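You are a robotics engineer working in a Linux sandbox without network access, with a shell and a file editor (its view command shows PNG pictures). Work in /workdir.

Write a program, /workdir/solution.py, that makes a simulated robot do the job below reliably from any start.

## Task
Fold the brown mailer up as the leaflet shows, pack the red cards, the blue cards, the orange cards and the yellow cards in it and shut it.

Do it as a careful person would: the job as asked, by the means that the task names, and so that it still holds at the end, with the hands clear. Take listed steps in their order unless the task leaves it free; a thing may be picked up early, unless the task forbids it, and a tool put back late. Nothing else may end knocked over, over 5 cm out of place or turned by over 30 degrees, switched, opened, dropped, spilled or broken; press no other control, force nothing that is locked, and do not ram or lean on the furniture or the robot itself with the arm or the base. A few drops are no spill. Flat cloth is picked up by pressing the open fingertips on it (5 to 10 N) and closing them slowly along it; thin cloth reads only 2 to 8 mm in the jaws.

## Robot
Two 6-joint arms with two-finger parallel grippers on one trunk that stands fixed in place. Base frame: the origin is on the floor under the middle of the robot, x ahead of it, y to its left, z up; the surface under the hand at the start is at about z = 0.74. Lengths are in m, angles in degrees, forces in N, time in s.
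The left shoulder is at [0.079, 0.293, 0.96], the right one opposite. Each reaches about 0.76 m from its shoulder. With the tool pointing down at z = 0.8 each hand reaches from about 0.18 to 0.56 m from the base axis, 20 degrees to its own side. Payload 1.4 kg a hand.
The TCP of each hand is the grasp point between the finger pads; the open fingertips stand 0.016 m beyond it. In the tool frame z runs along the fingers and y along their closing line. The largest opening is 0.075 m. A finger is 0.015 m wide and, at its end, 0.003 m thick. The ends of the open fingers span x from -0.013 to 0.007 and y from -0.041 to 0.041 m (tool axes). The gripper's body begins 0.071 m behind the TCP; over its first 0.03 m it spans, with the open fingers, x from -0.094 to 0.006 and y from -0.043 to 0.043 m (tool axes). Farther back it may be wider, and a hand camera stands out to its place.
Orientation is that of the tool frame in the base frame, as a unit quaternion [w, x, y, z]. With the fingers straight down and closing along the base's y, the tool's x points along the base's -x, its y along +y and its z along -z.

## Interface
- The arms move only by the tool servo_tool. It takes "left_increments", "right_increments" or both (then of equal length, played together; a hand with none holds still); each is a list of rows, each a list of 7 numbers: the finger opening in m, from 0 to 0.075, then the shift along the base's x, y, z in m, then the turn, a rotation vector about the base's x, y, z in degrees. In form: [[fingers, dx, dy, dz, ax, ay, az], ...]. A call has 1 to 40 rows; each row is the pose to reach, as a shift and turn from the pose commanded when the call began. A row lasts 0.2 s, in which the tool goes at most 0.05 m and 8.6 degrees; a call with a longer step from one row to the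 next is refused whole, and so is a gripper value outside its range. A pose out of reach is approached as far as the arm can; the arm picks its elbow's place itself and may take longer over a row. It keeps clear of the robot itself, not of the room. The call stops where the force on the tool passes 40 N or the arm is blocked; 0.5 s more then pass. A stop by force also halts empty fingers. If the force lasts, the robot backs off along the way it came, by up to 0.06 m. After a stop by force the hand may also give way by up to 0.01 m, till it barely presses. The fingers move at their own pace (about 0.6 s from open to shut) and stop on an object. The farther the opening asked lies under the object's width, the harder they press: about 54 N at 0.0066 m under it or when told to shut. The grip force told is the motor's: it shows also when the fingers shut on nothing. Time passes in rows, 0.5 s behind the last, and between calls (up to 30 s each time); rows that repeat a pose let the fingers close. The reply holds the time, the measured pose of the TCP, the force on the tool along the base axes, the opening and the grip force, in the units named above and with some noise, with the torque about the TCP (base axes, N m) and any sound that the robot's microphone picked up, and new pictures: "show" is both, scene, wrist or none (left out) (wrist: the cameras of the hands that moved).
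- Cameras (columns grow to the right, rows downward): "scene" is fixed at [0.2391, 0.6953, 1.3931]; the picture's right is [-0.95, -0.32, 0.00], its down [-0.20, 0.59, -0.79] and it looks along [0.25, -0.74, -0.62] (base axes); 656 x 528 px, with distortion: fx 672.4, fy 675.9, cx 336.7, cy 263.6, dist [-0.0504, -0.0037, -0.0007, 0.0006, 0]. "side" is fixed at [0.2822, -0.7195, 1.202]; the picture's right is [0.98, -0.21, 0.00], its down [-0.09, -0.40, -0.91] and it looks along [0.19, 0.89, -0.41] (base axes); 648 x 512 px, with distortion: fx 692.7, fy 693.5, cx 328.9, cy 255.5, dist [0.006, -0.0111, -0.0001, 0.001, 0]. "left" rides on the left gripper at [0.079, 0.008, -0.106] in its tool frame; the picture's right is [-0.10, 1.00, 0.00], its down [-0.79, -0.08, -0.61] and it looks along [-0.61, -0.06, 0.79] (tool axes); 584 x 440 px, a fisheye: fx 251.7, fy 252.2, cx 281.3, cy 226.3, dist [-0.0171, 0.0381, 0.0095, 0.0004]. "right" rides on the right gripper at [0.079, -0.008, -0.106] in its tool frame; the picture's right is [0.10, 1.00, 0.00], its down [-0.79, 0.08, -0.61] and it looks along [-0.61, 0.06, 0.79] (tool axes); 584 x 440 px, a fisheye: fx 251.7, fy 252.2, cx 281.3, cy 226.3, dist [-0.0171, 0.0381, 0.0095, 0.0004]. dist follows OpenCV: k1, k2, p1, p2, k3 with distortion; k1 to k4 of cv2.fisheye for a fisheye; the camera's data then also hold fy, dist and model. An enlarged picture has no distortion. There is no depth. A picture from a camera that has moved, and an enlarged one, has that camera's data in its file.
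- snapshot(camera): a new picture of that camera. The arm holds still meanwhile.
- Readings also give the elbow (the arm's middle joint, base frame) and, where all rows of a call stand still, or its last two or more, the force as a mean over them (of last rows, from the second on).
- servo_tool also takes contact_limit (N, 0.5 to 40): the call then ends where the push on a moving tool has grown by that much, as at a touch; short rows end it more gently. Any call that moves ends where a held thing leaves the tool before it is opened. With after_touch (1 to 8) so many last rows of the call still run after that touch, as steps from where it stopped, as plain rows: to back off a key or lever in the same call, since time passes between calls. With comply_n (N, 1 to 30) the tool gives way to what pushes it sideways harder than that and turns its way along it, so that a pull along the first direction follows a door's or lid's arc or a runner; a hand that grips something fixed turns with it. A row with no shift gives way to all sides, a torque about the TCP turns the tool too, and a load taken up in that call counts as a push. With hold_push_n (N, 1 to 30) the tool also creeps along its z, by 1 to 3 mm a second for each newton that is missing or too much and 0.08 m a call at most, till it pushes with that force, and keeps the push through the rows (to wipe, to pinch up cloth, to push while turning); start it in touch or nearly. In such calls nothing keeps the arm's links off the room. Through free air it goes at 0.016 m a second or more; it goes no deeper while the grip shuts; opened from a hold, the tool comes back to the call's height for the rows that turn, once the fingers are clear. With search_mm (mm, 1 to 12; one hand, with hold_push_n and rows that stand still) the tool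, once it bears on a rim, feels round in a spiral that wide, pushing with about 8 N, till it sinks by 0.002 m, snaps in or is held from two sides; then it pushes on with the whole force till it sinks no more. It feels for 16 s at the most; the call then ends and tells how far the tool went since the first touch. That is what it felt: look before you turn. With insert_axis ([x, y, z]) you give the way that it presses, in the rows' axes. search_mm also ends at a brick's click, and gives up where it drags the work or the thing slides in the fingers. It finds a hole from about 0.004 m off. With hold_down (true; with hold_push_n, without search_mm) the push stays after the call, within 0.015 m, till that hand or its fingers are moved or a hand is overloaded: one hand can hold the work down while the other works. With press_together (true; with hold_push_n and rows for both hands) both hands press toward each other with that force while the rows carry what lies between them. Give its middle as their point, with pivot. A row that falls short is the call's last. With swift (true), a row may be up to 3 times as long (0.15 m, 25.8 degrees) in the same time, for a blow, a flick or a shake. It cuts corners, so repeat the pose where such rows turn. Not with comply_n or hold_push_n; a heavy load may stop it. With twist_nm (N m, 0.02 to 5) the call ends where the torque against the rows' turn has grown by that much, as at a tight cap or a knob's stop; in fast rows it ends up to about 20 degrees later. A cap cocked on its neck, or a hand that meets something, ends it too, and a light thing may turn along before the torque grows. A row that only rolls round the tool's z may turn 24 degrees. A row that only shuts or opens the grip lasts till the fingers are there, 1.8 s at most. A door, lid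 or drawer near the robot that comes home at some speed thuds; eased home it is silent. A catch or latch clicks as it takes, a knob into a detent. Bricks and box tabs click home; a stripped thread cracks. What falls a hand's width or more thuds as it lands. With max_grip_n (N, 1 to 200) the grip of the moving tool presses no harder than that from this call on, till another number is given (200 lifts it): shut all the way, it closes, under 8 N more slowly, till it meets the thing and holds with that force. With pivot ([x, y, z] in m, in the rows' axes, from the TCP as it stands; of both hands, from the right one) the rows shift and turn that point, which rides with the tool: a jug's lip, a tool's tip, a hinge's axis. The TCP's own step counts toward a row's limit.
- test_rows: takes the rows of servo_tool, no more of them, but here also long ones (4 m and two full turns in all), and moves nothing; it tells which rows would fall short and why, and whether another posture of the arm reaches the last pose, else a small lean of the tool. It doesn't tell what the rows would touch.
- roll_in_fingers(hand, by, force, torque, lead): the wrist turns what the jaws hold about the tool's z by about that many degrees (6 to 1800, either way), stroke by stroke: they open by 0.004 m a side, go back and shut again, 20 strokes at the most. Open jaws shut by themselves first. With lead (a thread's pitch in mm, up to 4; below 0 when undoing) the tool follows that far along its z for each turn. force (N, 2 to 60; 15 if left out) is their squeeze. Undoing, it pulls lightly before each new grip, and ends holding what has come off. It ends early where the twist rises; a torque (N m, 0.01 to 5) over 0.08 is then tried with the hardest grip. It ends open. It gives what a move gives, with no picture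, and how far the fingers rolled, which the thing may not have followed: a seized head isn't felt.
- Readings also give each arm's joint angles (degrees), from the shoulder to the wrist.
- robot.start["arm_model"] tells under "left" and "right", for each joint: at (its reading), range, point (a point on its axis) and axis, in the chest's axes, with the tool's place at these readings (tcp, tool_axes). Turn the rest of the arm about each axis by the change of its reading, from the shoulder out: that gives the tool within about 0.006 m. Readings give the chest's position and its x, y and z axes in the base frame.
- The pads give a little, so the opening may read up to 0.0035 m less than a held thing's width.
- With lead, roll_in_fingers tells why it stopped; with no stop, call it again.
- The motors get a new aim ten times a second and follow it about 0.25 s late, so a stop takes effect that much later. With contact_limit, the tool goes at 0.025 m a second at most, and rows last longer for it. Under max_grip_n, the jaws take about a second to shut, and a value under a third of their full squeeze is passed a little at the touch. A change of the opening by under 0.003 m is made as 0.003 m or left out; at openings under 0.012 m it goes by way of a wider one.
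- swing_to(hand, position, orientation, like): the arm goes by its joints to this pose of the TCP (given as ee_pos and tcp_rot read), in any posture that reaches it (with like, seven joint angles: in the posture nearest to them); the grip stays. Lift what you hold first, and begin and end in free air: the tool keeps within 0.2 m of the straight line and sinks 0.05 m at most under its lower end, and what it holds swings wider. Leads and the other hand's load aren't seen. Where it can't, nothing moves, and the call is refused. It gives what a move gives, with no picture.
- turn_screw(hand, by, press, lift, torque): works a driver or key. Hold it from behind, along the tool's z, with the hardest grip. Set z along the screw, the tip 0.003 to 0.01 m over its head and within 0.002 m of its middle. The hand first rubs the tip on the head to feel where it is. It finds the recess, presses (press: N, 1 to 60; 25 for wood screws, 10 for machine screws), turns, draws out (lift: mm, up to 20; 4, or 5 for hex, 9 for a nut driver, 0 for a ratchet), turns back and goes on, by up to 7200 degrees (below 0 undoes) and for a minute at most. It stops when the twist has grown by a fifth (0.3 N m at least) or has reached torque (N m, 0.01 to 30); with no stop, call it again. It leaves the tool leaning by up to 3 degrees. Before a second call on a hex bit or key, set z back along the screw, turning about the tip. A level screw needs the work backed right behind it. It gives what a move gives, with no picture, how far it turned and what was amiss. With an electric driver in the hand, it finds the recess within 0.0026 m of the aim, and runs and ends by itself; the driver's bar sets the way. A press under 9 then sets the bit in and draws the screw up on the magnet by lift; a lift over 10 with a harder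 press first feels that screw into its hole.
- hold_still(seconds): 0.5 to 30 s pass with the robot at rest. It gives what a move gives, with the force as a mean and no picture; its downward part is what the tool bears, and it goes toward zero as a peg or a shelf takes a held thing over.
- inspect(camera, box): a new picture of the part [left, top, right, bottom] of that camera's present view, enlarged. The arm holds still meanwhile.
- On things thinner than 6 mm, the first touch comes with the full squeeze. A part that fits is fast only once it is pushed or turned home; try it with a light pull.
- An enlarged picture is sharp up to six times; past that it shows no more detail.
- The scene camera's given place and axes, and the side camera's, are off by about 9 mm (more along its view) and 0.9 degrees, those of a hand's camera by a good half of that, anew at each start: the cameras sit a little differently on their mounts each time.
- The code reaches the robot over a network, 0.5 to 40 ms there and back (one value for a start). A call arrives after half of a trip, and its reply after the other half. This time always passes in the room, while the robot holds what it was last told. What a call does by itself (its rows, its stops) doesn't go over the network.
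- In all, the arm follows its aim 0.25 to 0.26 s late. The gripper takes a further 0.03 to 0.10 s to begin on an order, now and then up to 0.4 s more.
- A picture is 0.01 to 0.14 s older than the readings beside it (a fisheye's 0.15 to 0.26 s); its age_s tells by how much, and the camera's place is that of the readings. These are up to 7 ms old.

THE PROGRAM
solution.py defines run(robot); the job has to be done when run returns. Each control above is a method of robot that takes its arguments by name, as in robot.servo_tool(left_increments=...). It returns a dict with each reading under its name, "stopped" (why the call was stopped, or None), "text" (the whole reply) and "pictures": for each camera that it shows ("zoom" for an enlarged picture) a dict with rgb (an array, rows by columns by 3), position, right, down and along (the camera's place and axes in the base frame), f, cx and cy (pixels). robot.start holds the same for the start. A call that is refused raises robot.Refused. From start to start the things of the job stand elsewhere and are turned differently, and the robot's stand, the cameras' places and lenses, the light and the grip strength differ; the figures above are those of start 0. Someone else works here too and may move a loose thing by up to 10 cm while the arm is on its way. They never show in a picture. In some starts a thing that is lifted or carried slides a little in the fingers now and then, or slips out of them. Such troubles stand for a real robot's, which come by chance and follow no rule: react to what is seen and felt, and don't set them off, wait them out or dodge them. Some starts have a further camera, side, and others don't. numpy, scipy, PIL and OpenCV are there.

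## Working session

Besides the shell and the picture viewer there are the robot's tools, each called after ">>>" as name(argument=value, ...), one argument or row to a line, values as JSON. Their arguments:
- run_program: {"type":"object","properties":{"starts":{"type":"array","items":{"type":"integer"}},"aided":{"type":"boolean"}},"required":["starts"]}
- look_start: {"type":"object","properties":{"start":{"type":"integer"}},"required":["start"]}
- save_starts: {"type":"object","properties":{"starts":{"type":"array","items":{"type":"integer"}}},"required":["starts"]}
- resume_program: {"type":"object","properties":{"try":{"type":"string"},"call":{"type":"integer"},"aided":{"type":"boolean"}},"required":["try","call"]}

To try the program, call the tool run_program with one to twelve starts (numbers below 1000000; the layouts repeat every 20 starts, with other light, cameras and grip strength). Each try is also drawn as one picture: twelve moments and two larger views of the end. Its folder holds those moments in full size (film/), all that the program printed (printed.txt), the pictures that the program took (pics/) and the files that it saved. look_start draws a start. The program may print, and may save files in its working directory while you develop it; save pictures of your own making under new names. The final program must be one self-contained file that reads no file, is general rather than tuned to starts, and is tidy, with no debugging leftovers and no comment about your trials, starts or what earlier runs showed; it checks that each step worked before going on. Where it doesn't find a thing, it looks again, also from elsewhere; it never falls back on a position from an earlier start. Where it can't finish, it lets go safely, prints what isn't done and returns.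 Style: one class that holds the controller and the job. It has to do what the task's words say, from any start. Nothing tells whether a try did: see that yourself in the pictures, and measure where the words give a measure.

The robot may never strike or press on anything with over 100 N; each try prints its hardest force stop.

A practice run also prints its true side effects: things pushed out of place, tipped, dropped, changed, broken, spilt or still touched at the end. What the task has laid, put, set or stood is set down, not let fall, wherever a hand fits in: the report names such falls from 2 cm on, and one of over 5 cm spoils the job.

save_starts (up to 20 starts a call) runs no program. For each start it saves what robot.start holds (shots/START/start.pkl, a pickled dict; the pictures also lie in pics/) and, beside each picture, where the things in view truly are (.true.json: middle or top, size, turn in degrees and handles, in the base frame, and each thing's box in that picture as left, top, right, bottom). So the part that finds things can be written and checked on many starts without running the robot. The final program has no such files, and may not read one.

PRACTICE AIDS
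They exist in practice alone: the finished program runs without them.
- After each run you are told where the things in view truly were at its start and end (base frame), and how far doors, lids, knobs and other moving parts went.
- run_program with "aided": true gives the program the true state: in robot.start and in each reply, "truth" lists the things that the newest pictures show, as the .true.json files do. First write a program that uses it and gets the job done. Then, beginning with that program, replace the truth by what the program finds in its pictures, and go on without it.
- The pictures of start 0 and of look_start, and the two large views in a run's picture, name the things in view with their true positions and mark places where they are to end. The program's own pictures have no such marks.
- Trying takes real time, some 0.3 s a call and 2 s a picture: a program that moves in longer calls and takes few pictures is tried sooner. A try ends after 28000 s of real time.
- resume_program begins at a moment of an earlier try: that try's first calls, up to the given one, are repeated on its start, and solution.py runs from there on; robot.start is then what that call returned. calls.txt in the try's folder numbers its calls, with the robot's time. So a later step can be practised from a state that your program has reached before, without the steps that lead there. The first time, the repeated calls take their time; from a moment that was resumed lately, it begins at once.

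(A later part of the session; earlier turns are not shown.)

```bash
cd /workdir && grep -h 'SETB\|CRASH\|IK' tmp/p?.txt | head; wc -l tmp/p?.txt; wc src/*; cat runs/108_start1029/printed.txt | tail -30
```

```text
  62 tmp/p1.txt
  62 tmp/p2.txt
 124 total
   176   1225   7548 src/00_head.py
   272   1919  14075 src/05_vision.py
     8     23    165 src/08_class.py
   209   1396  11266 src/10_arm.py
   155   1117   8987 src/20_look.py
   281   1926  15645 src/25_pack.py
   652   4378  35312 src/30_fold.py
   162   1499  12291 src/90_dev.py
     1     30    397 src/cfg.json
    10     85    614 src/x1.txt
  1926  13598 106300 total
SETBACK 874 j.pack_all() the yellow cards are not in the mailer
END call 874 t 1558
```

```bash
cd /workdir && cat src/00_head* src/08_class* src/10_arm*
```

```text
"""Folds a roll-end mailer, packs four packs of cards in it and shuts it.

Lengths are in mm and angles in degrees, except joint angles (radians). The mailer's frame has its
origin in the middle of the base panel, u toward the lid, v to the left and w up.
"""
import re
from collections import namedtuple
from contextlib import suppress
from functools import partial
from itertools import islice, product

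import cv2
import numpy as np
from scipy.optimize import least_squares, minimize
from scipy.spatial.transform import Rotation

LEFT, RIGHT = 1, -1
HAND = {LEFT: 'left', RIGHT: 'right'}
JOINTS = [0, 1, 3, 4, 5, 6]
U, V, W = np.eye(3)

SERVO_GIVE = np.radians([0.72, 0.72, 0.72, 5.3, 5.3, 5.3])  # per N m
DRIVE_GIVE = np.radians([0.0, 0.04, 0.14, 0.5, 0.5, 0.5])  # per N m, unseen by the encoders
JOINT_LAG = np.radians([0.12, 0.3, 0.25, 0.2, 0.23, 0.14])  # from friction
BACKLASH = np.radians([0.12, 0, 0, 0, 0, 0])
LINK_WEIGHT = 9.81 * np.array([0.2, 1.47, 0.98, 0.47, 0.40, 0.75])
TIP = np.array([-3.0, 0.0, 16.0])
CORNER = np.array([3.0, 0.0, 16.0])  # of the fingertip, on the camera's side
# Balls that hold the gripper's body and its camera: x, y, z in the tool's frame, and the radius.
BULK = np.array([(90, 0, -118, 18), (45, 0, -125, 8), (-44, 0, -105, 28), (-44, 0, -135, 28), (-88, 0, -66, 10),
                 (-3, 38, -85, 10), (-3, -38, -85, 10), (-78, 35, -88, 10), (-78, -35, -88, 10)], float)
JOINT_MARGIN = np.radians([6, 6, 20, 6, 6, 6])
HALF = 1.5  # half the card's thickness
COLOURS = 'red', 'blue', 'orange', 'yellow'
PACK = np.array([34, 22.5, 9])  # half of a pack's size
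TILTS = 22, 30, 10, 37, 0, -12  # of the hand along a pack that it takes
# How a hand may lean to draw a pack along: a fingertip that leans by more than 43 degrees slips.
DRAG_TILTS = ((0, 38, 0), (0, 38, 20), (0, 25, 0), (25, 25, 0), (0, 25, 70), (-33, 20, 90), (33, 20, 0), (0, 38, 45),
              (0, 41, 10), (-38, 0, 90), (-38, 0, 110), (38, 0, -45), (-41, 0, 105), (41, 0, -75), (35, 22, -40),
              (-40, -8, 120))
# Each pack's place in the box, u and side, and how the hand rolls there to lean away from the nearer wall.
QUARTERS = dict(zip(COLOURS, [(30, LEFT, -16), (30, RIGHT, -16), (-26, LEFT, 11), (-26, RIGHT, 11)]))
PACKING_TILTS = 22, 28, 16  # of the hand, that keep it clear of the box's side walls
REACHES = 16, 12, 8, 6, 4, 3, 2, 2  # pixels searched for an edge, round by round
OUTLINE = 0.55  # the evidence of an edge that shows only as card against table
TABLE = 740.0
CELL = 4.0
GRID = np.stack(np.meshgrid(np.arange(80, 880, CELL), np.arange(-520, 520, CELL), TABLE, indexing='ij'), -1)[:, :, 0]
WORKTOP = GRID[50:140, 50:190]
GREEN = -0.04, 0.11, 100  # how red, how yellow and how bright the table top is

# Where a hand looks at the flat blank from: x, y, height, and how it leans out, ahead and swings.
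LOOKOUTS = [(360, 230, 130, 40, 10, 0), (400, 160, 110, 0, -25, -55), (290, 0, 130, -15, -15, -55),
            (290, -30, 160, 0, 42, 0), (290, 150, 160, -25, 42, 0), (360, 160, 110, 55, 42, 30),
            (330, 80, 110, 0, -25, 115), (480, 80, 160, -15, 5, 115), (380, 120, 140, 0, 20, 80),
            (440, 230, 110, -25, 42, 60), (440, 270, 170, 0, 15, 0), (300, 290, 170, 0, 5, 0)]

View = namedtuple('View', 'picture maps eye play')
Way = namedtuple('Way', 'pose grip push at', defaults=[np.zeros(3), TIP])
Fit = namedtuple('Fit', 'score box angles')
Panel = namedtuple('Panel', 'parent axis point outline')


def sin(a):
    return np.sin(np.radians(a))


def cos(a):
    return np.cos(np.radians(a))


def unit(v):
    return np.asarray(v, float) / np.linalg.norm(v)


def rot(v):
    return cv2.Rodrigues(np.asarray(v, float))[0]


def turn(axis, angle):
    return rot(np.asarray(axis) * np.radians(angle))


def rotvec(R):
    return Rotation.from_matrix(R).as_rotvec()


def pose(R, p):
    T = np.eye(4)
    T[:3, :3], T[:3, 3] = R, p
    return T


def inv(T):
    return pose(T[:3, :3].T, -T[:3, :3].T @ T[:3, 3])


def hinge(axis, point, radians):
    R = rot(np.asarray(axis) * radians)
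    return pose(R, point - R @ point)


def apply(T, P):
    return np.asarray(P, float) @ T[:3, :3].T + T[:3, 3]


def blend(A, B, t):
    R = rot(t * rotvec(B[:3, :3] @ A[:3, :3].T)) @ A[:3, :3]
    return pose(R, A[:3, 3] + t * (B[:3, 3] - A[:3, 3]))


def lean(side, out=0.0, ahead=0.0, swing=0.0):
    """Fingers down and camera toward the robot; the wrist then leans `out` to its side, the fingers
    point `ahead`, and the camera swings outward about the upright."""
    return turn(W, -side * swing) @ turn(U, -side * out) @ turn(V, 180 - ahead)


def inside(outline, P):
    x, y = P[:, 0, None], P[:, 1, None]
    a, b = outline, np.roll(outline, -1, 0)
    cross = (b[:, 0] - a[:, 0]) * (y - a[:, 1]) / (b[:, 1] - a[:, 1] + 1e-12) + a[:, 0]
    return (((a[:, 1] > y) != (b[:, 1] > y)) & (x < cross)).sum(1) % 2 == 1


def finger_points(grip, which=(1, -1)):
    """Points on the fingers' faces, in the tool's frame."""
    h = np.r_[np.arange(0, 40, 1.0), np.arange(40, 79, 3.0)][:, None]
    back = np.interp(h, [0, 48, 60, 66], [-9, -50, -72, -92])
    x = back + (3.5 - back) * np.linspace(0, 1, 7)
    thick = np.interp(h, [0, 26, 65], [2.5, 7, 23])
    faces = [np.broadcast_arrays(x, k * (grip / 2 + t), TIP[2] - h) for k in which for t in (0, thick)]
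    return np.concatenate([np.stack(f, -1).reshape(-1, 3) for f in faces])


def blank_panels():
    panels = {}

    def add(name, parent, axis, point, outline):
        panels[name] = Panel(parent, axis, np.array(point, float), np.array(outline, float))

    def mirror(points):
        return [(u, -v) for u, v in points][::-1]

    notch = [(-121.7 + 11 * cos(a), 11 * sin(a)) for a in np.linspace(90, -90, 7)]
    corner = [(278 + 20 * cos(a), 57 + 20 * sin(a)) for a in np.linspace(0, 90, 5)] + [(246.6, 77)]
    ear = [(67.3, 90), (120, 90), (117, 126), (104, 148.7), (71, 148.7), (67.3, 145)]
    half = [(61.2, 158.1), (58.5, 213.2), (46, 213.2), (43.5, 216.6), (24, 216.6), (21.5, 213.2)]
    wing = [(124, 82), (240, 82), (224, 130), (177, 130), (160, 122.3), (143, 111), (131, 98)]
    add('base', None, V, (0, 0, 0), [(-64, -93.3), (64, -93.3), (64, 93.3), (-64, 93.3)])
    add('front', 'base', V, (-64, 0, 0), [(-64, -90), (-64, 90), (-121.7, 90)] + notch + [(-121.7, -90)])
    add('back', 'base', -V, (64, 0, 0), [(64, -90), (122.3, -90), (122.3, 90), (64, 90)])
    add('lid', 'back', -V, (122.3, 0, 0), [(122.3, -82), (246.6, -82), (246.6, 82), (122.3, 82)])
    add('flap', 'lid', -V, (246.6, 0, 0), mirror(corner) + corner)
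    for s in HAND:
        for name, parent, v, outline in (
                ('back ear', 'back', 90, ear),
                ('front ear', 'front', 90, [(-u, v) for u, v in ear][::-1]),
                ('outer', 'base', 93.3, [(-65.5, 93.3), (65.5, 93.3), (65.5, 151.3), (-65.5, 151.3)]),
                ('top', ('outer', s), 151.3, [(-61.5, 151.3), (61.5, 151.3), (61.2, 158.1), (-61.2, 158.1)]),
                ('inner', ('top', s), 158.1, half + [(-u, v) for u, v in half][::-1]),
                ('wing', 'lid', 82, wing)):
            add((name, s), parent, s * U, (0, s * v, 0), outline if s > 0 else mirror(outline))
    return panels


PANELS = blank_panels()


def panel_poses(angles):
    """Where each panel's flat coordinates lie in the mailer's frame, for these crease angles."""
    poses = {None: np.eye(4)}
    for name, p in PANELS.items():
        poses[name] = poses[p.parent] @ hinge(p.axis, p.point, np.radians(angles.get(name, 0)))
    return poses


class Setback(Exception):
    """A step did not work and trying again did not help."""


class Stopped(Setback):
    """A move ended before its last way point."""


class MailerPacker:
    def __init__(self, robot):
        self.robot = robot
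        self.reading = robot.start
        self.arm = {s: self.load_arm(s) for s in HAND}
        self.mount = {s: inv(self.read_pose(s)) @ camera_pose(self.reading['pictures'][HAND[s]]) for s in HAND}
        self.trim = {s: np.zeros(12) for s in HAND}
        self.stand = np.eye(4)
        self.aim = {s: self.read_pose(s) for s in HAND}
        self.goal = {s: Way(self.tool(s), 1000 * self.reading[HAND[s] + '_grip_width'], np.zeros(3)) for s in HAND}
        self.drive = {s: (self.joints(s), np.zeros(6)) for s in HAND}
        self.box = np.eye(4)
        self.angles = {}
        self.last_fit = Fit(0.7, self.box, {})
        self.locked = {}
        self.packs = {}
        self.packed = {}
        self.drags = []
        self.heard = []
        self.scene = self.table = self.ground = self.edge = None
        self.near = self.borne = self.far = self.station = None

    # ---- Kinematics ----

    def load_arm(self, s):
        start = self.robot.start
        model = start['arm_model'][HAND[s]]
        chest = pose(np.array(start['chest axes']).T, 1000 * np.array(start['chest position']))
        axes = Rotation.from_matrix(np.array(model['tool_axes']).T).as_matrix()
        return dict(at=np.radians(model['at'])[JOINTS], range=np.radians(model['range'])[JOINTS],
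                    point=apply(chest, 1000 * np.array(model['point'])[JOINTS]),
                    axis=np.array([unit(model['axis'][i]) for i in JOINTS]) @ chest[:3, :3].T,
                    tool=chest @ pose(axes, 1000 * np.array(model['tcp'])))

    def chain(self, s, q):
        """The tool's pose, and a point on and the axis of each joint."""
        arm, T, points, axes = self.arm[s], np.eye(4), [], []
        for point, axis, angle in zip(arm['point'], arm['axis'], q - arm['at']):
            points.append(T[:3, :3] @ point + T[:3, 3])
            axes.append(T[:3, :3] @ axis)
            T = T @ hinge(axis, point, angle)
        return T @ arm['tool'], np.array(points), np.array(axes)

    def solve(self, s, target, q):
        """The joint angles near q that put the tool at the target, and whether they do."""
        q = np.array(q, float)
        for _ in range(50):
            T, points, axes = self.chain(s, q)
            error = np.r_[(target[:3, 3] - T[:3, 3]) / 1000, rotvec(target[:3, :3] @ T[:3, :3].T)]
            if np.abs(error).max() < 2e-5:
                break
            J = np.vstack([np.cross(axes, T[:3, 3] - points).T / 1000, axes.T])
            step = np.linalg.solve(J.T @ J + 1e-5 * np.eye(6), J.T @ error)
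            q += step * min(1, 0.4 / np.abs(step).max())
        return q, np.abs(error).max() < 1e-3

    def weight_torque(self, s, q):
        T, P, axes = self.chain(s, q)
        centres = np.array([P[1], *(P[1:5] + P[2:6]) / 2, apply(T, [-35, 0, -100])])
        arms = np.array([LINK_WEIGHT[i:] @ (centres[i:] - P[i]) for i in range(6)]) / 1000
        return axes[:, 1] * arms[:, 0] - axes[:, 0] * arms[:, 1]

    def slack(self, s, q):
        """How far the joints truly lie from their readings."""
        return np.radians(self.trim[s][:6]) + DRIVE_GIVE * self.weight_torque(s, q)

    def read_pose(self, s):
        w, x, y, z = self.reading[HAND[s] + '_tcp_rot']
        return pose(Rotation.from_quat([x, y, z, w]).as_matrix(), 1000 * np.array(self.reading[HAND[s] + '_ee_pos']))

    def joints(self, s):
        return self.solve(s, self.read_pose(s), np.radians(self.reading[HAND[s] + '_joint angles'])[JOINTS])[0]

    def tool(self, s):
        q = self.joints(s)
        return self.stand @ self.chain(s, q + self.slack(s, q))[0]

    def tip(self, s, point=TIP):
        return apply(inv(self.box) @ self.tool(s), point)

    def load(self, s):
        """The force with which the fingertips push, from how far the joints trail their aims."""
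        q = self.joints(s)
        T, points, axes = self.chain(s, q)
        levers = np.cross(axes, apply(T, TIP) - points) / 1000
        weights = 1 / np.array([3, 3, 3, 1, 1, 1])
        torque = (self.solve(s, self.aim[s], q)[0] - self.drive[s][1] - q) / SERVO_GIVE
        return self.box[:3, :3].T @ np.linalg.lstsq(levers * weights[:, None], torque * weights, rcond=None)[0]

    def opening(self, s):
        return 1000 * self.reading[HAND[s] + '_grip_width']

    # ---- Motion ----

    def way(self, place, R, grip=0.0, point=TIP, push=(0, 0, 0)):
        """The tool's `point` at a place in the mailer's frame, pushing with a force in N."""
        return Way(self.box @ pose(R, place - R @ point), grip, self.box[:3, :3] @ push)

    def shifted(self, way, shift=(0, 0, 0), grip=None, push=(0, 0, 0)):
        R = self.box[:3, :3]
        return Way(pose(way.pose[:3, :3], way.pose[:3, 3] + R @ shift), way.grip if grip is None else grip, R @ push, way.at)

    def command(self, s, way, q):
        """The pose to ask for so that the soft arm reaches the way point and pushes as it says."""
        q, _ = self.solve(s, inv(self.stand) @ way.pose, q)
        T, points, axes = self.chain(s, q)
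        torque = np.cross(axes, apply(T, way.at) - points) @ way.push / 1000
        wanted = q - self.slack(s, q) + (SERVO_GIVE + DRIVE_GIVE) * torque
        last, lead = self.drive[s]
        self.drive[s] = wanted, np.clip(lead + 2 * (wanted - last), -JOINT_LAG, JOINT_LAG)
        return self.chain(s, sum(self.drive[s]))[0], q

    def move(self, paths, speed=120.0, rest=0, **options):
        """Runs the hands' way points side by side at a speed in mm/s."""
        paths = {s: [self.goal[s]] + (p if isinstance(p, list) else [p]) for s, p in paths.items()}
        rows = {s: [] for s in paths}
        q = {s: self.joints(s) for s in paths}
        for i in range(1, max(map(len, paths.values()))):
            legs = {s: (p[min(i - 1, len(p) - 1)], p[min(i, len(p) - 1)]) for s, p in paths.items()}
            count = max(self.row_count(a, b, speed) for a, b in legs.values())
            for s, (a, b) in legs.items():
                for t in np.arange(1, count + 1) / count:
                    way = Way(blend(a.pose, b.pose, t), *(x + t * (y - x) for x, y in zip(a[1:], b[1:])))
                    aim, q[s] = self.command(s, way, q[s])
                    rows[s].append((aim, way.grip))
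        for s in paths:
            rows[s] += rows[s][-1:] * rest
            self.goal[s] = paths[s][-1]
        self.play(rows, options)

    def lag(self, s):
        return self.place(self.goal[s]) - self.tip(s)

    def settle(self, s, within=1.0, most=20.0):
        """Takes out what the hand lies off its way point, unless something holds it off. Gives what is left."""
        for _ in range(4):
            before, asked = self.lag(s), self.aim[s]
            if not within < np.linalg.norm(before) < most:
                break
            self.drive[s] = self.joints(s), self.drive[s][1]
            self.aim[s] = reached = self.chain(s, sum(self.drive[s]))[0]
            self.move({s: self.goal[s]}, rest=1)
            self.note('settle', np.linalg.norm(before), np.linalg.norm(self.lag(s))) if np.linalg.norm(before) > 2 else 0
            within *= 1.25
            if np.linalg.norm(before) > 4 and abs(self.lag(s) @ before / (before @ before) - 1) < 0.1:
                self.aim[s] = asked @ inv(reached) @ self.aim[s]
                break
        return np.linalg.norm(self.lag(s))

    def catch_up(self, *hands):
        """Pulls harder for as long as hands that draw something along trail their way points."""
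        for _ in range(5):
            lags = {s: self.box[:3, :3] @ self.lag(s) * (1, 1, 0) for s in hands}
            if max(map(np.linalg.norm, lags.values())) < 4:
                break
            pushes = {s: self.goal[s].push + 0.14 * np.clip(lags[s], -15, 15) for s in hands}
            self.move({s: self.goal[s]._replace(push=pushes[s]) for s in hands}, speed=30, rest=1)

    @staticmethod
    def row_count(a, b, speed):
        shift = np.linalg.norm(b.pose[:3, 3] - a.pose[:3, 3]) + 2 * np.linalg.norm(b.push - a.push)
        angle = np.degrees(np.linalg.norm(rotvec(b.pose[:3, :3] @ a.pose[:3, :3].T)))
        return max(1, int(np.ceil(max(5 * shift / speed, angle / min(7, speed / 8), 1.5 * abs(b.grip - a.grip) / speed))))

    def play(self, rows, options):
        """Sends the rows. Where a call ends early for a slip or for a row just out of reach, goes on from there."""
        early, breaks = None, 0
        while any(rows.values()):
            rows = self.limit_steps(rows, 8 if early and early['slip'] else 45)
            increments = {HAND[s] + '_increments': [self.increment(s, *row) for row in path[:40]] for s, path in rows.items()}
            self.reading = self.robot.servo_tool(**increments, **options)
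            text, stopped, count = self.reading['text'], self.reading['stopped'], max(map(len, rows.values()))
            self.heard += re.findall('click', text)
            early = re.search(r'row (?P<row>\d+).*((?P<slip>left the tool)|short by (?P<short>[\d.]+))', text)
            done, breaks = int(early['row']) if early else min(40, count), breaks + bool(early)
            if stopped:
                rows = {s: rows.get(s, [(self.aim[s], self.goal[s].grip)] * count) for s in HAND}
            for s, path in rows.items():
                self.aim[s] = self.read_pose(s) if stopped or HAND[s] + ' hand out of reach' in text else path[done - 1][0]
            if (breaks > 8 or float(early['short'] or 0) > 0.025) if early else stopped:
                self.goal.update({s: Way(self.tool(s), self.goal[s].grip) for s in rows})
                raise Stopped(stopped or 'a pose is out of reach')
            rows = {s: path[max(0, done - bool(stopped)):] for s, path in rows.items()}

    def increment(self, s, aim, grip):
        shift, angles = aim[:3, 3] - self.aim[s][:3, 3], rotvec(aim[:3, :3] @ self.aim[s][:3, :3].T)
        return np.r_[np.clip(grip, 0, 75) / 1000, shift / 1000, np.degrees(angles)].tolist()

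    def limit_steps(self, rows, longest):
        """Splits the rows that are longer than the robot takes, and the first into steps of that length."""
        last, split = {s: self.aim[s] for s in rows}, {s: [] for s in rows}
        for row in zip(*rows.values()):
            steps = [inv(last[s]) @ T for s, (T, _) in zip(rows, row)]
            count = int(max(max(np.linalg.norm(D[:3, 3]) / longest, np.linalg.norm(rotvec(D[:3, :3])) / 0.14) for D in steps)) + 1
            for s, (T, grip) in zip(rows, row):
                split[s] += [(blend(last[s], T, (i + 1) / count), grip) for i in range(count)]
                last[s] = T
            longest = 45
        return split

    def against(self, angles, panel, spot, R, grip=0.0, finger=(1, -1), gap=0.0):
        """The way point with the fingertip behind a spot of a panel's outer face, as deep as lets the
        finger just touch the panel."""
        T = panel_poses(angles)[panel]
        point = TIP + V * np.mean(finger) * grip / 2
        points = (finger_points(grip, finger) - point) @ R.T @ T[:3, :3] + [*spot, 0]
        depth = points[inside(PANELS[panel].outline, points), 2].max(initial=0)
        return self.way(apply(T, [*spot, -HALF - depth - gap]), R, grip, point)
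```

```bash
cd /workdir && cat src/25_pack*
```

```text
    # ---- Packs ----

    def obstacles(self, but):
        """Maps of how high things stand within reach of a finger and of the hand's bulk, without one pack."""
        things = panel_corners(self.box, self.angles) + [pack_corners(T) for colour, T in self.packs.items() if colour != but]
        heights = np.max([self.ground] + [footprint([P]) * (P[:, 2].max() - TABLE) for P in things], 0)
        return [TABLE + cv2.dilate(heights, cv2.getStructuringElement(cv2.MORPH_ELLIPSE, (n, n))) for n in (3, 13)]

    def passable(self, s, ways, obstacles):
        """Whether the arm can go through the way points with its hand clear of things."""
        poses = [blend(a.pose, b.pose, t) for a, b in zip([self.goal[s]] + ways, ways) for t in (1 / 3, 2 / 3, 1)]
        fingers = finger_points(ways[-1].grip)[::3]
        for T in poses[::-1]:
            F, B = apply(T, fingers), apply(T, BULK[:, :3])
            if (F[:, 2] < on_map(obstacles[0], F)).any() or (B[:, 2] - BULK[:, 3] < on_map(obstacles[1], B) + 5).any():
                return False
        q, (low, high) = self.joints(s), self.arm[s]['range'].T
        for T in poses:
            q, reached = self.solve(s, T, q)
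            if not reached or (np.minimum(q - low, high - q) < JOINT_MARGIN).any():
                return False
        return True

    def side_of(self, T):
        return LEFT if T[1, 3] > self.station[1, 3] else RIGHT

    def grasp(self, s, T, tilt, grip=59.0):
        """The way point with the fingers astride a pack, leaning along it."""
        R = T[:3, :3] @ lean(s, 0, tilt)
        return Way(pose(R, apply(T, 3 * W) - R @ (TIP - 6 * W)), grip, np.zeros(3))

    def reach(self, s, T, tilt):
        grasp = self.grasp(s, T, tilt)
        return self.route(s, self.shifted(grasp, 26 * W), 150) + [grasp]

    def grasps(self, T, tilts, obstacles):
        """The hands, the pack's poses (it is the same after half a turn) and the tilts that would do."""
        for s in (self.side_of(T), -self.side_of(T)):
            for tilt in tilts:
                for held in sorted((T, nudged(T, 180 * np.r_[0, 0, 0, W])), key=lambda T: -T[0, 0] + s * T[1, 0]):
                    if self.passable(s, self.reach(s, held, tilt), obstacles):
                        yield s, held, tilt

    def busy(self):
        """Where the blank and the hands need the table while the mailer is folded."""
        x, y = self.near[:2, 3]
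        zones = ((200, 468, -228, 228), (360, 420, -262, 262), (200, 515, -158, 158), (200, x + 325, -155, 0),
                 (200, 800, -120, 120))
        sweep = [P for t in np.linspace(0, 1, 5) for P in panel_corners(blend(self.box, self.station, t), self.angles)]
        return footprint([[(a, y + b) for a in zone[:2] for b in zone[2:]] for zone in zones] + sweep) > 0

    def spots(self, s, taken, toward):
        """Poses for a pack on the free table: near a point, and turned so that the hand can lean outward."""
        free = grown(self.table, -4) & ~grown(taken | grown(self.ground, 4), 6) & (GRID[..., 0] > 360)
        tight = sum(grown(self.ground, margin) for margin in (14, 18, 22))
        outline = PACK * [(x, y, 0) for x in np.linspace(-1, 1, 7) for y in np.linspace(-1, 1, 5)]
        places, found = GRID[::2, ::2][free[::2, ::2]] + PACK[2] * W, []
        for swing in range(-30, 91, 15):
            R = turn(W, -s * swing)
            fit = places[on_map(free, places[:, None] + outline @ R.T).all(1)]
            cost = np.linalg.norm(fit[:, :2] - toward, axis=1) + 0.3 * abs(swing) + np.maximum(0, fit[:, 0] - 580 + abs(swing))
            cost += 12 * on_map(tight, fit[:, None] + outline @ R.T).max(1)
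            found += [(cost[i], pose(R, fit[i])) for i in np.argsort(cost)[:150:6]]
        return [P for _, P in sorted(found, key=lambda spot: spot[0])]

    def pick(self, colour, s, held, tilt):
        """Tells whether the pack was still there and is now in the fingers."""
        self.make_room(s)
        *ways, above, _ = self.reach(s, held, tilt)
        self.move({s: ways + [self.raised(above, 62)]}, speed=160, rest=1)
        if not self.find_packs([self.view(s)], [colour], 40):
            return False
        T = self.packs[colour]
        T = T if T[:3, 0] @ held[:3, 0] > 0 else nudged(T, 180 * np.r_[0, 0, 0, W])
        self.note('pick', colour, s, tilt, (T - held)[:2, 3])
        obstacles = self.obstacles(colour)
        grasps = [self.grasp(s, T, tilt, grip) for grip in (74, 66, 59)]
        clear = [way for way in grasps if self.passable(s, [self.shifted(way, 18 * W), way], obstacles)]
        if not clear and np.linalg.norm(apply(T, 30 * U) - apply(held, 30 * U)) > 12:
            return False
        grasp = (clear + grasps[-1:])[0]
        self.move({s: [self.goal[s]._replace(grip=grasp.grip), self.shifted(grasp, 18 * W)]}, speed=80, rest=1)
        self.settle(s, 2)
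        self.move({s: grasp}, speed=50, rest=1)
        self.settle(s, 2.5)
        self.note('grasp', grasp.grip, self.lag(s))
        if self.lag(s)[2] > -9:
            self.move({s: grasp._replace(grip=0)}, speed=400, rest=6, max_grip_n=12)
        if self.holds_pack(s):
            self.move({s: self.shifted(self.goal[s], 26 * W)}, speed=60)
            return True
        on_edge, above = 12 < self.opening(s) < 24, self.shifted(grasp, 30 * W)
        self.move({s: [grasp] * 4 + [above]}, speed=100, max_grip_n=200)
        if on_edge:
            self.move({s: above._replace(pose=nudged(above.pose, [0, -s * (grasp.grip / 2 + 16), 0, 0, 0, 0]))}, speed=40, rest=2)
        return False

    def holds_pack(self, s):
        self.note('opening', self.opening(s))
        return 38 < self.opening(s) < 52

    def set_down(self, s, carry, down):
        """Carries a pack through the way points and lays it down unless it has left the fingers. If something
        is in its way, lays it back where it was; tells whether nothing was."""
        start = self.goal[s]
        self.move({s: carry}, speed=100, rest=1)
        free = self.settle(s) < 12
        if not free:
            self.move({s: carry[::-1] + [start]}, speed=100, rest=1)
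            down = [self.shifted(start, -26 * W)]
        if self.holds_pack(s):
            self.move({s: down + [self.shifted(down[-1], push=-1.5 * W)]}, speed=40, rest=1)
        self.let_go(s)
        return free

    def let_go(self, s):
        free = self.shifted(self.goal[s], grip=52)
        self.move({s: free}, speed=400, rest=3, max_grip_n=200)
        self.move({s: free._replace(pose=free.pose @ pose(np.eye(3), -70 * W))}, speed=70)

    def shift_pack(self, colour, taken, toward):
        """Moves a pack off the taken part of the table, toward a point. Tells whether there was a way."""
        obstacles = self.obstacles(colour)
        taken = taken | covered([T for name, T in self.packs.items() if name != colour], 8)
        grasps = list(islice(self.grasps(self.packs[colour], TILTS, obstacles), 3))
        for s, held, tilt in grasps:
            reach = self.reach(s, held, tilt)
            for spot in self.spots(s, taken, toward):
                down = self.grasp(s, spot, tilt)
                if self.passable(s, reach + [reach[-2], self.shifted(down, 26 * W), down], obstacles):
                    self.note('shift', colour, held[:2, 3], spot[:2, 3], np.degrees(rotvec(spot[:3, :3])[2]))
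                    carry = [self.shifted(down, rise * W, 0) for rise in (26, 10)]
                    if self.pick(colour, s, held, tilt) and self.set_down(s, carry, [down._replace(grip=0)]):
                        self.packs[colour] = spot
                    return True
        return not grasps and self.drag_pack(colour, obstacles)

    def touch(self, s, T, tilt, beyond, rise=0.0):
        """The way point with the fingertip's lowest corner on a pack, that far beyond its middle."""
        R = lean(s, *tilt)
        return Way(pose(R, T[:3, 3] + (beyond, 0, PACK[2] + rise) - R @ (TIP - np.clip(R[2] * (15, 5, 0), -6, 6))), 0)

    def reach_over(self, s, T, how):
        return self.route(s, self.touch(s, T, *how, 10), 150)

    def touches(self, s, colour, obstacles):
        """The tilts and spots that would do: first those tried least, near the middle, that do not stretch the arm."""
        def cost(how):
            elbow = np.degrees(self.solve(s, self.touch(s, T, *how).pose, self.joints(s))[0][2])
            return 20 * self.drags.count((colour, how[0])) - 2 * how[1] - min(elbow, 50)

        T, ways = self.packs[colour], product(DRAG_TILTS, (3, -5, -12))
        return sorted((how for how in ways if self.passable(s, self.reach_over(s, T, how), obstacles)), key=cost)

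    def plan_drag(self, s, colour, obstacles):
        """How to touch a pack and the pose that it can be drawn to, or None."""
        def distance(P):
            return np.linalg.norm(P[:2, 3] - self.handy(s))

        T = self.packs[colour]
        here, inland, touches = covered([T], 8), grown(self.table, -12), self.touches(s, colour, obstacles)
        goals = [nudged(T, [*far * turn(W, a)[0], 0, 0, 0]) for far in range(30, 210, 25) for a in range(0, 360, 10)]
        for goal in sorted(goals, key=distance)[:120]:
            track, heading = footprint([np.r_[pack_corners(T), pack_corners(goal)]]) > here, unit((goal - T)[:3, 3])
            if (obstacles[0][track] > TABLE).any() or not inland[covered([goal])].all():
                continue
            if distance(goal) > distance(T) - 40 and not any(self.grasps(goal, TILTS, obstacles)):
                continue
            for how in touches:
                stays_flat = (np.abs((how[1] * U + 11 * heading) @ T[:3, :3]) < PACK - 5).all()
                if stays_flat and self.passable(s, self.reach_over(s, T, how) + [self.touch(s, goal, *how, 10)], obstacles):
                    self.note('plan', colour, T[:2, 3], goal[:2, 3], how)
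                    return how, goal

    def drag_pack(self, colour, obstacles):
        """Looks closely at a pack that no hand can grasp, and draws it into the open. Tells whether there was a way."""
        s = self.side_of(self.packs[colour])
        plan = self.plan_drag(s, colour, obstacles)
        if not plan:
            return False
        self.make_room(s)
        above = self.touch(s, self.packs[colour], *plan[0], 10)
        self.move({s: self.route(s, self.raised(above, 55), 150)}, speed=160, rest=1)
        if self.find_packs([self.view(s)], [colour], 40):
            how, goal = self.plan_drag(s, colour, obstacles) or plan
            self.note('drag', colour)
            self.drags.append((colour, how[0]))
            height = 0 if how[0] == plan[0][0] else 150
            self.drag(s, self.touch(s, self.packs[colour], *how), self.touch(s, goal, *how), 5, height)
            self.packs[colour] = goal
        return True

    def drag(self, s, on, there, force, height):
        """Comes from a height, presses a fingertip on a pack and draws it along."""
        press = -force * W
        pull = press + 0.55 * force * unit((there.pose - on.pose)[:3, 3])
        self.move({s: self.route(s, self.shifted(on, 10 * W), height)}, speed=100, rest=1)
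        self.settle(s, 3)
        self.move({s: [on, on._replace(push=press), on._replace(push=pull), there._replace(push=pull)]}, speed=50, rest=1)
        if self.lag(s)[2] < 7:
            self.catch_up(s)
        self.move({s: [there._replace(push=press), there, there, self.shifted(there, 30 * W)]}, speed=50)

    def handy(self, s):
        """Where a hand picks up best."""
        return 430, self.station[1, 3] + s * 200

    def lying_on(self, taken):
        """The packs that lie on a part of the table, the farthest first."""
        found = [colour for colour, T in self.packs.items() if (covered([T]) & grown(taken, -4)).any()]
        return sorted(found, key=lambda colour: -self.packs[colour][0, 3])

    def evict(self, taken, but=()):
        """Moves one of the packs off a part of the table. Tells whether there was a way."""
        colours = [colour for colour in self.lying_on(taken) if colour not in but]
        return any(self.shift_pack(colour, taken, self.packs[colour][:2, 3]) for colour in colours)

    def clear_table(self):
        """Moves the packs that lie in the way of the folding; where there is no room, first their neighbours."""
        for _ in range(10):
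            busy = self.busy()
            crowding = self.lying_on(busy)
            movable = (self.packs[colour] for colour in crowding
                       if any(self.grasps(self.packs[colour], TILTS, self.obstacles(colour))))
            wanted = (spot for T in movable for spot in self.spots(self.side_of(T), busy, T[:2, 3])[:40])
            if not (self.evict(busy) or any(self.evict(busy | covered([spot], 10), crowding) for spot in wanted)):
                self.note('left crowding', list(crowding)) if crowding else 0
                return
            self.look()

    def look_inside(self):
        """Finds the packs in the box from above it."""
        s = LEFT if self.box[1, 3] > 0 else RIGHT
        self.make_room(s)
        self.move({s: self.route(s, self.way((-95, 0, 215), lean(s, 0, 16, 25), 75, self.mount[s][:3, 3]), 115)}, rest=1)
        view, floor = self.view(s), footprint(panel_corners(self.box, {})[:1]) > 0
        self.log('inside', ([(view.picture, view.eye, view.play)], self.box, dict(self.angles), ()))
        for colour in COLOURS:
            T = None if MOCK else find_pack([view], colour, floor)
            if T is not None and on_map(floor, T[:3, 3]):
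                self.packed[colour] = inv(self.box) @ T
                self.packs.pop(colour, None)
        self.park(*HAND)
        self.note('inside', *[(c, T[:2, 3].round().tolist(), round(np.degrees(np.arctan(-T[0, 0] / T[1, 0])))) for c, T in self.packed.items()])

    def pack(self, colour):
        """Lays a pack in its quarter of the box. Tells whether a hand could get at it."""
        u, side, roll = QUARTERS[colour]
        for s, held, tilt in self.grasps(self.packs[colour], PACKING_TILTS, self.obstacles(colour)):
            def at(u, v, rise, roll=roll):
                T = pose(turn(V, roll) @ turn(W, -s * 90), [u, v, HALF + PACK[2] * cos(roll) + PACK[1] * sin(abs(roll)) + rise])
                return self.grasp(s, self.box @ T, tilt, 0)

            carry = [at(0, s * 200, 26, 0), at(0, s * 165, 74, 0), at(u / 2, side * 41, 70), at(u, side * 41, 24)]
            if self.pick(colour, s, held, tilt) and self.set_down(s, carry, [at(u, side * 41, 4), at(u, side * 33, 0)]):
                self.look()
                self.look_inside()
                if MOCK: self.packed[colour] = pose(np.eye(3), [u + 11, side * 50, 10.5]); self.packs.pop(colour)
            else:
                self.look()
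            return True
        return False

    def misplaced(self):
        """The packs in the box that lie in the way of the next, the wings or the flap."""
        return [colour for colour, T in self.packed.items()
                if abs(T[0, 3] - QUARTERS[colour][0] - 4) > 11 or abs(QUARTERS[colour][1] * T[1, 3] - 34) > 10]

    def tidy(self, colour):
        """Draws a pack in the box to its place."""
        self.note('tidy', colour)
        u, s, roll = QUARTERS[colour]
        R = turn(V, roll) @ lean(s, 0, 26, 90)
        on, there = (self.way([*spot, HALF + 2 * PACK[2]], R, 0, CORNER) for spot in (self.packed[colour][:2, 3], (u, s * 35)))
        self.hold_wall(-s, 16)
        self.drag(s, on, there, 4, 115)
        self.lift_off(-s, slant=0)
        self.look()
        self.look_inside()
        if MOCK: self.packed[colour] = pose(np.eye(3), [u, s * 35, 10.5])
```

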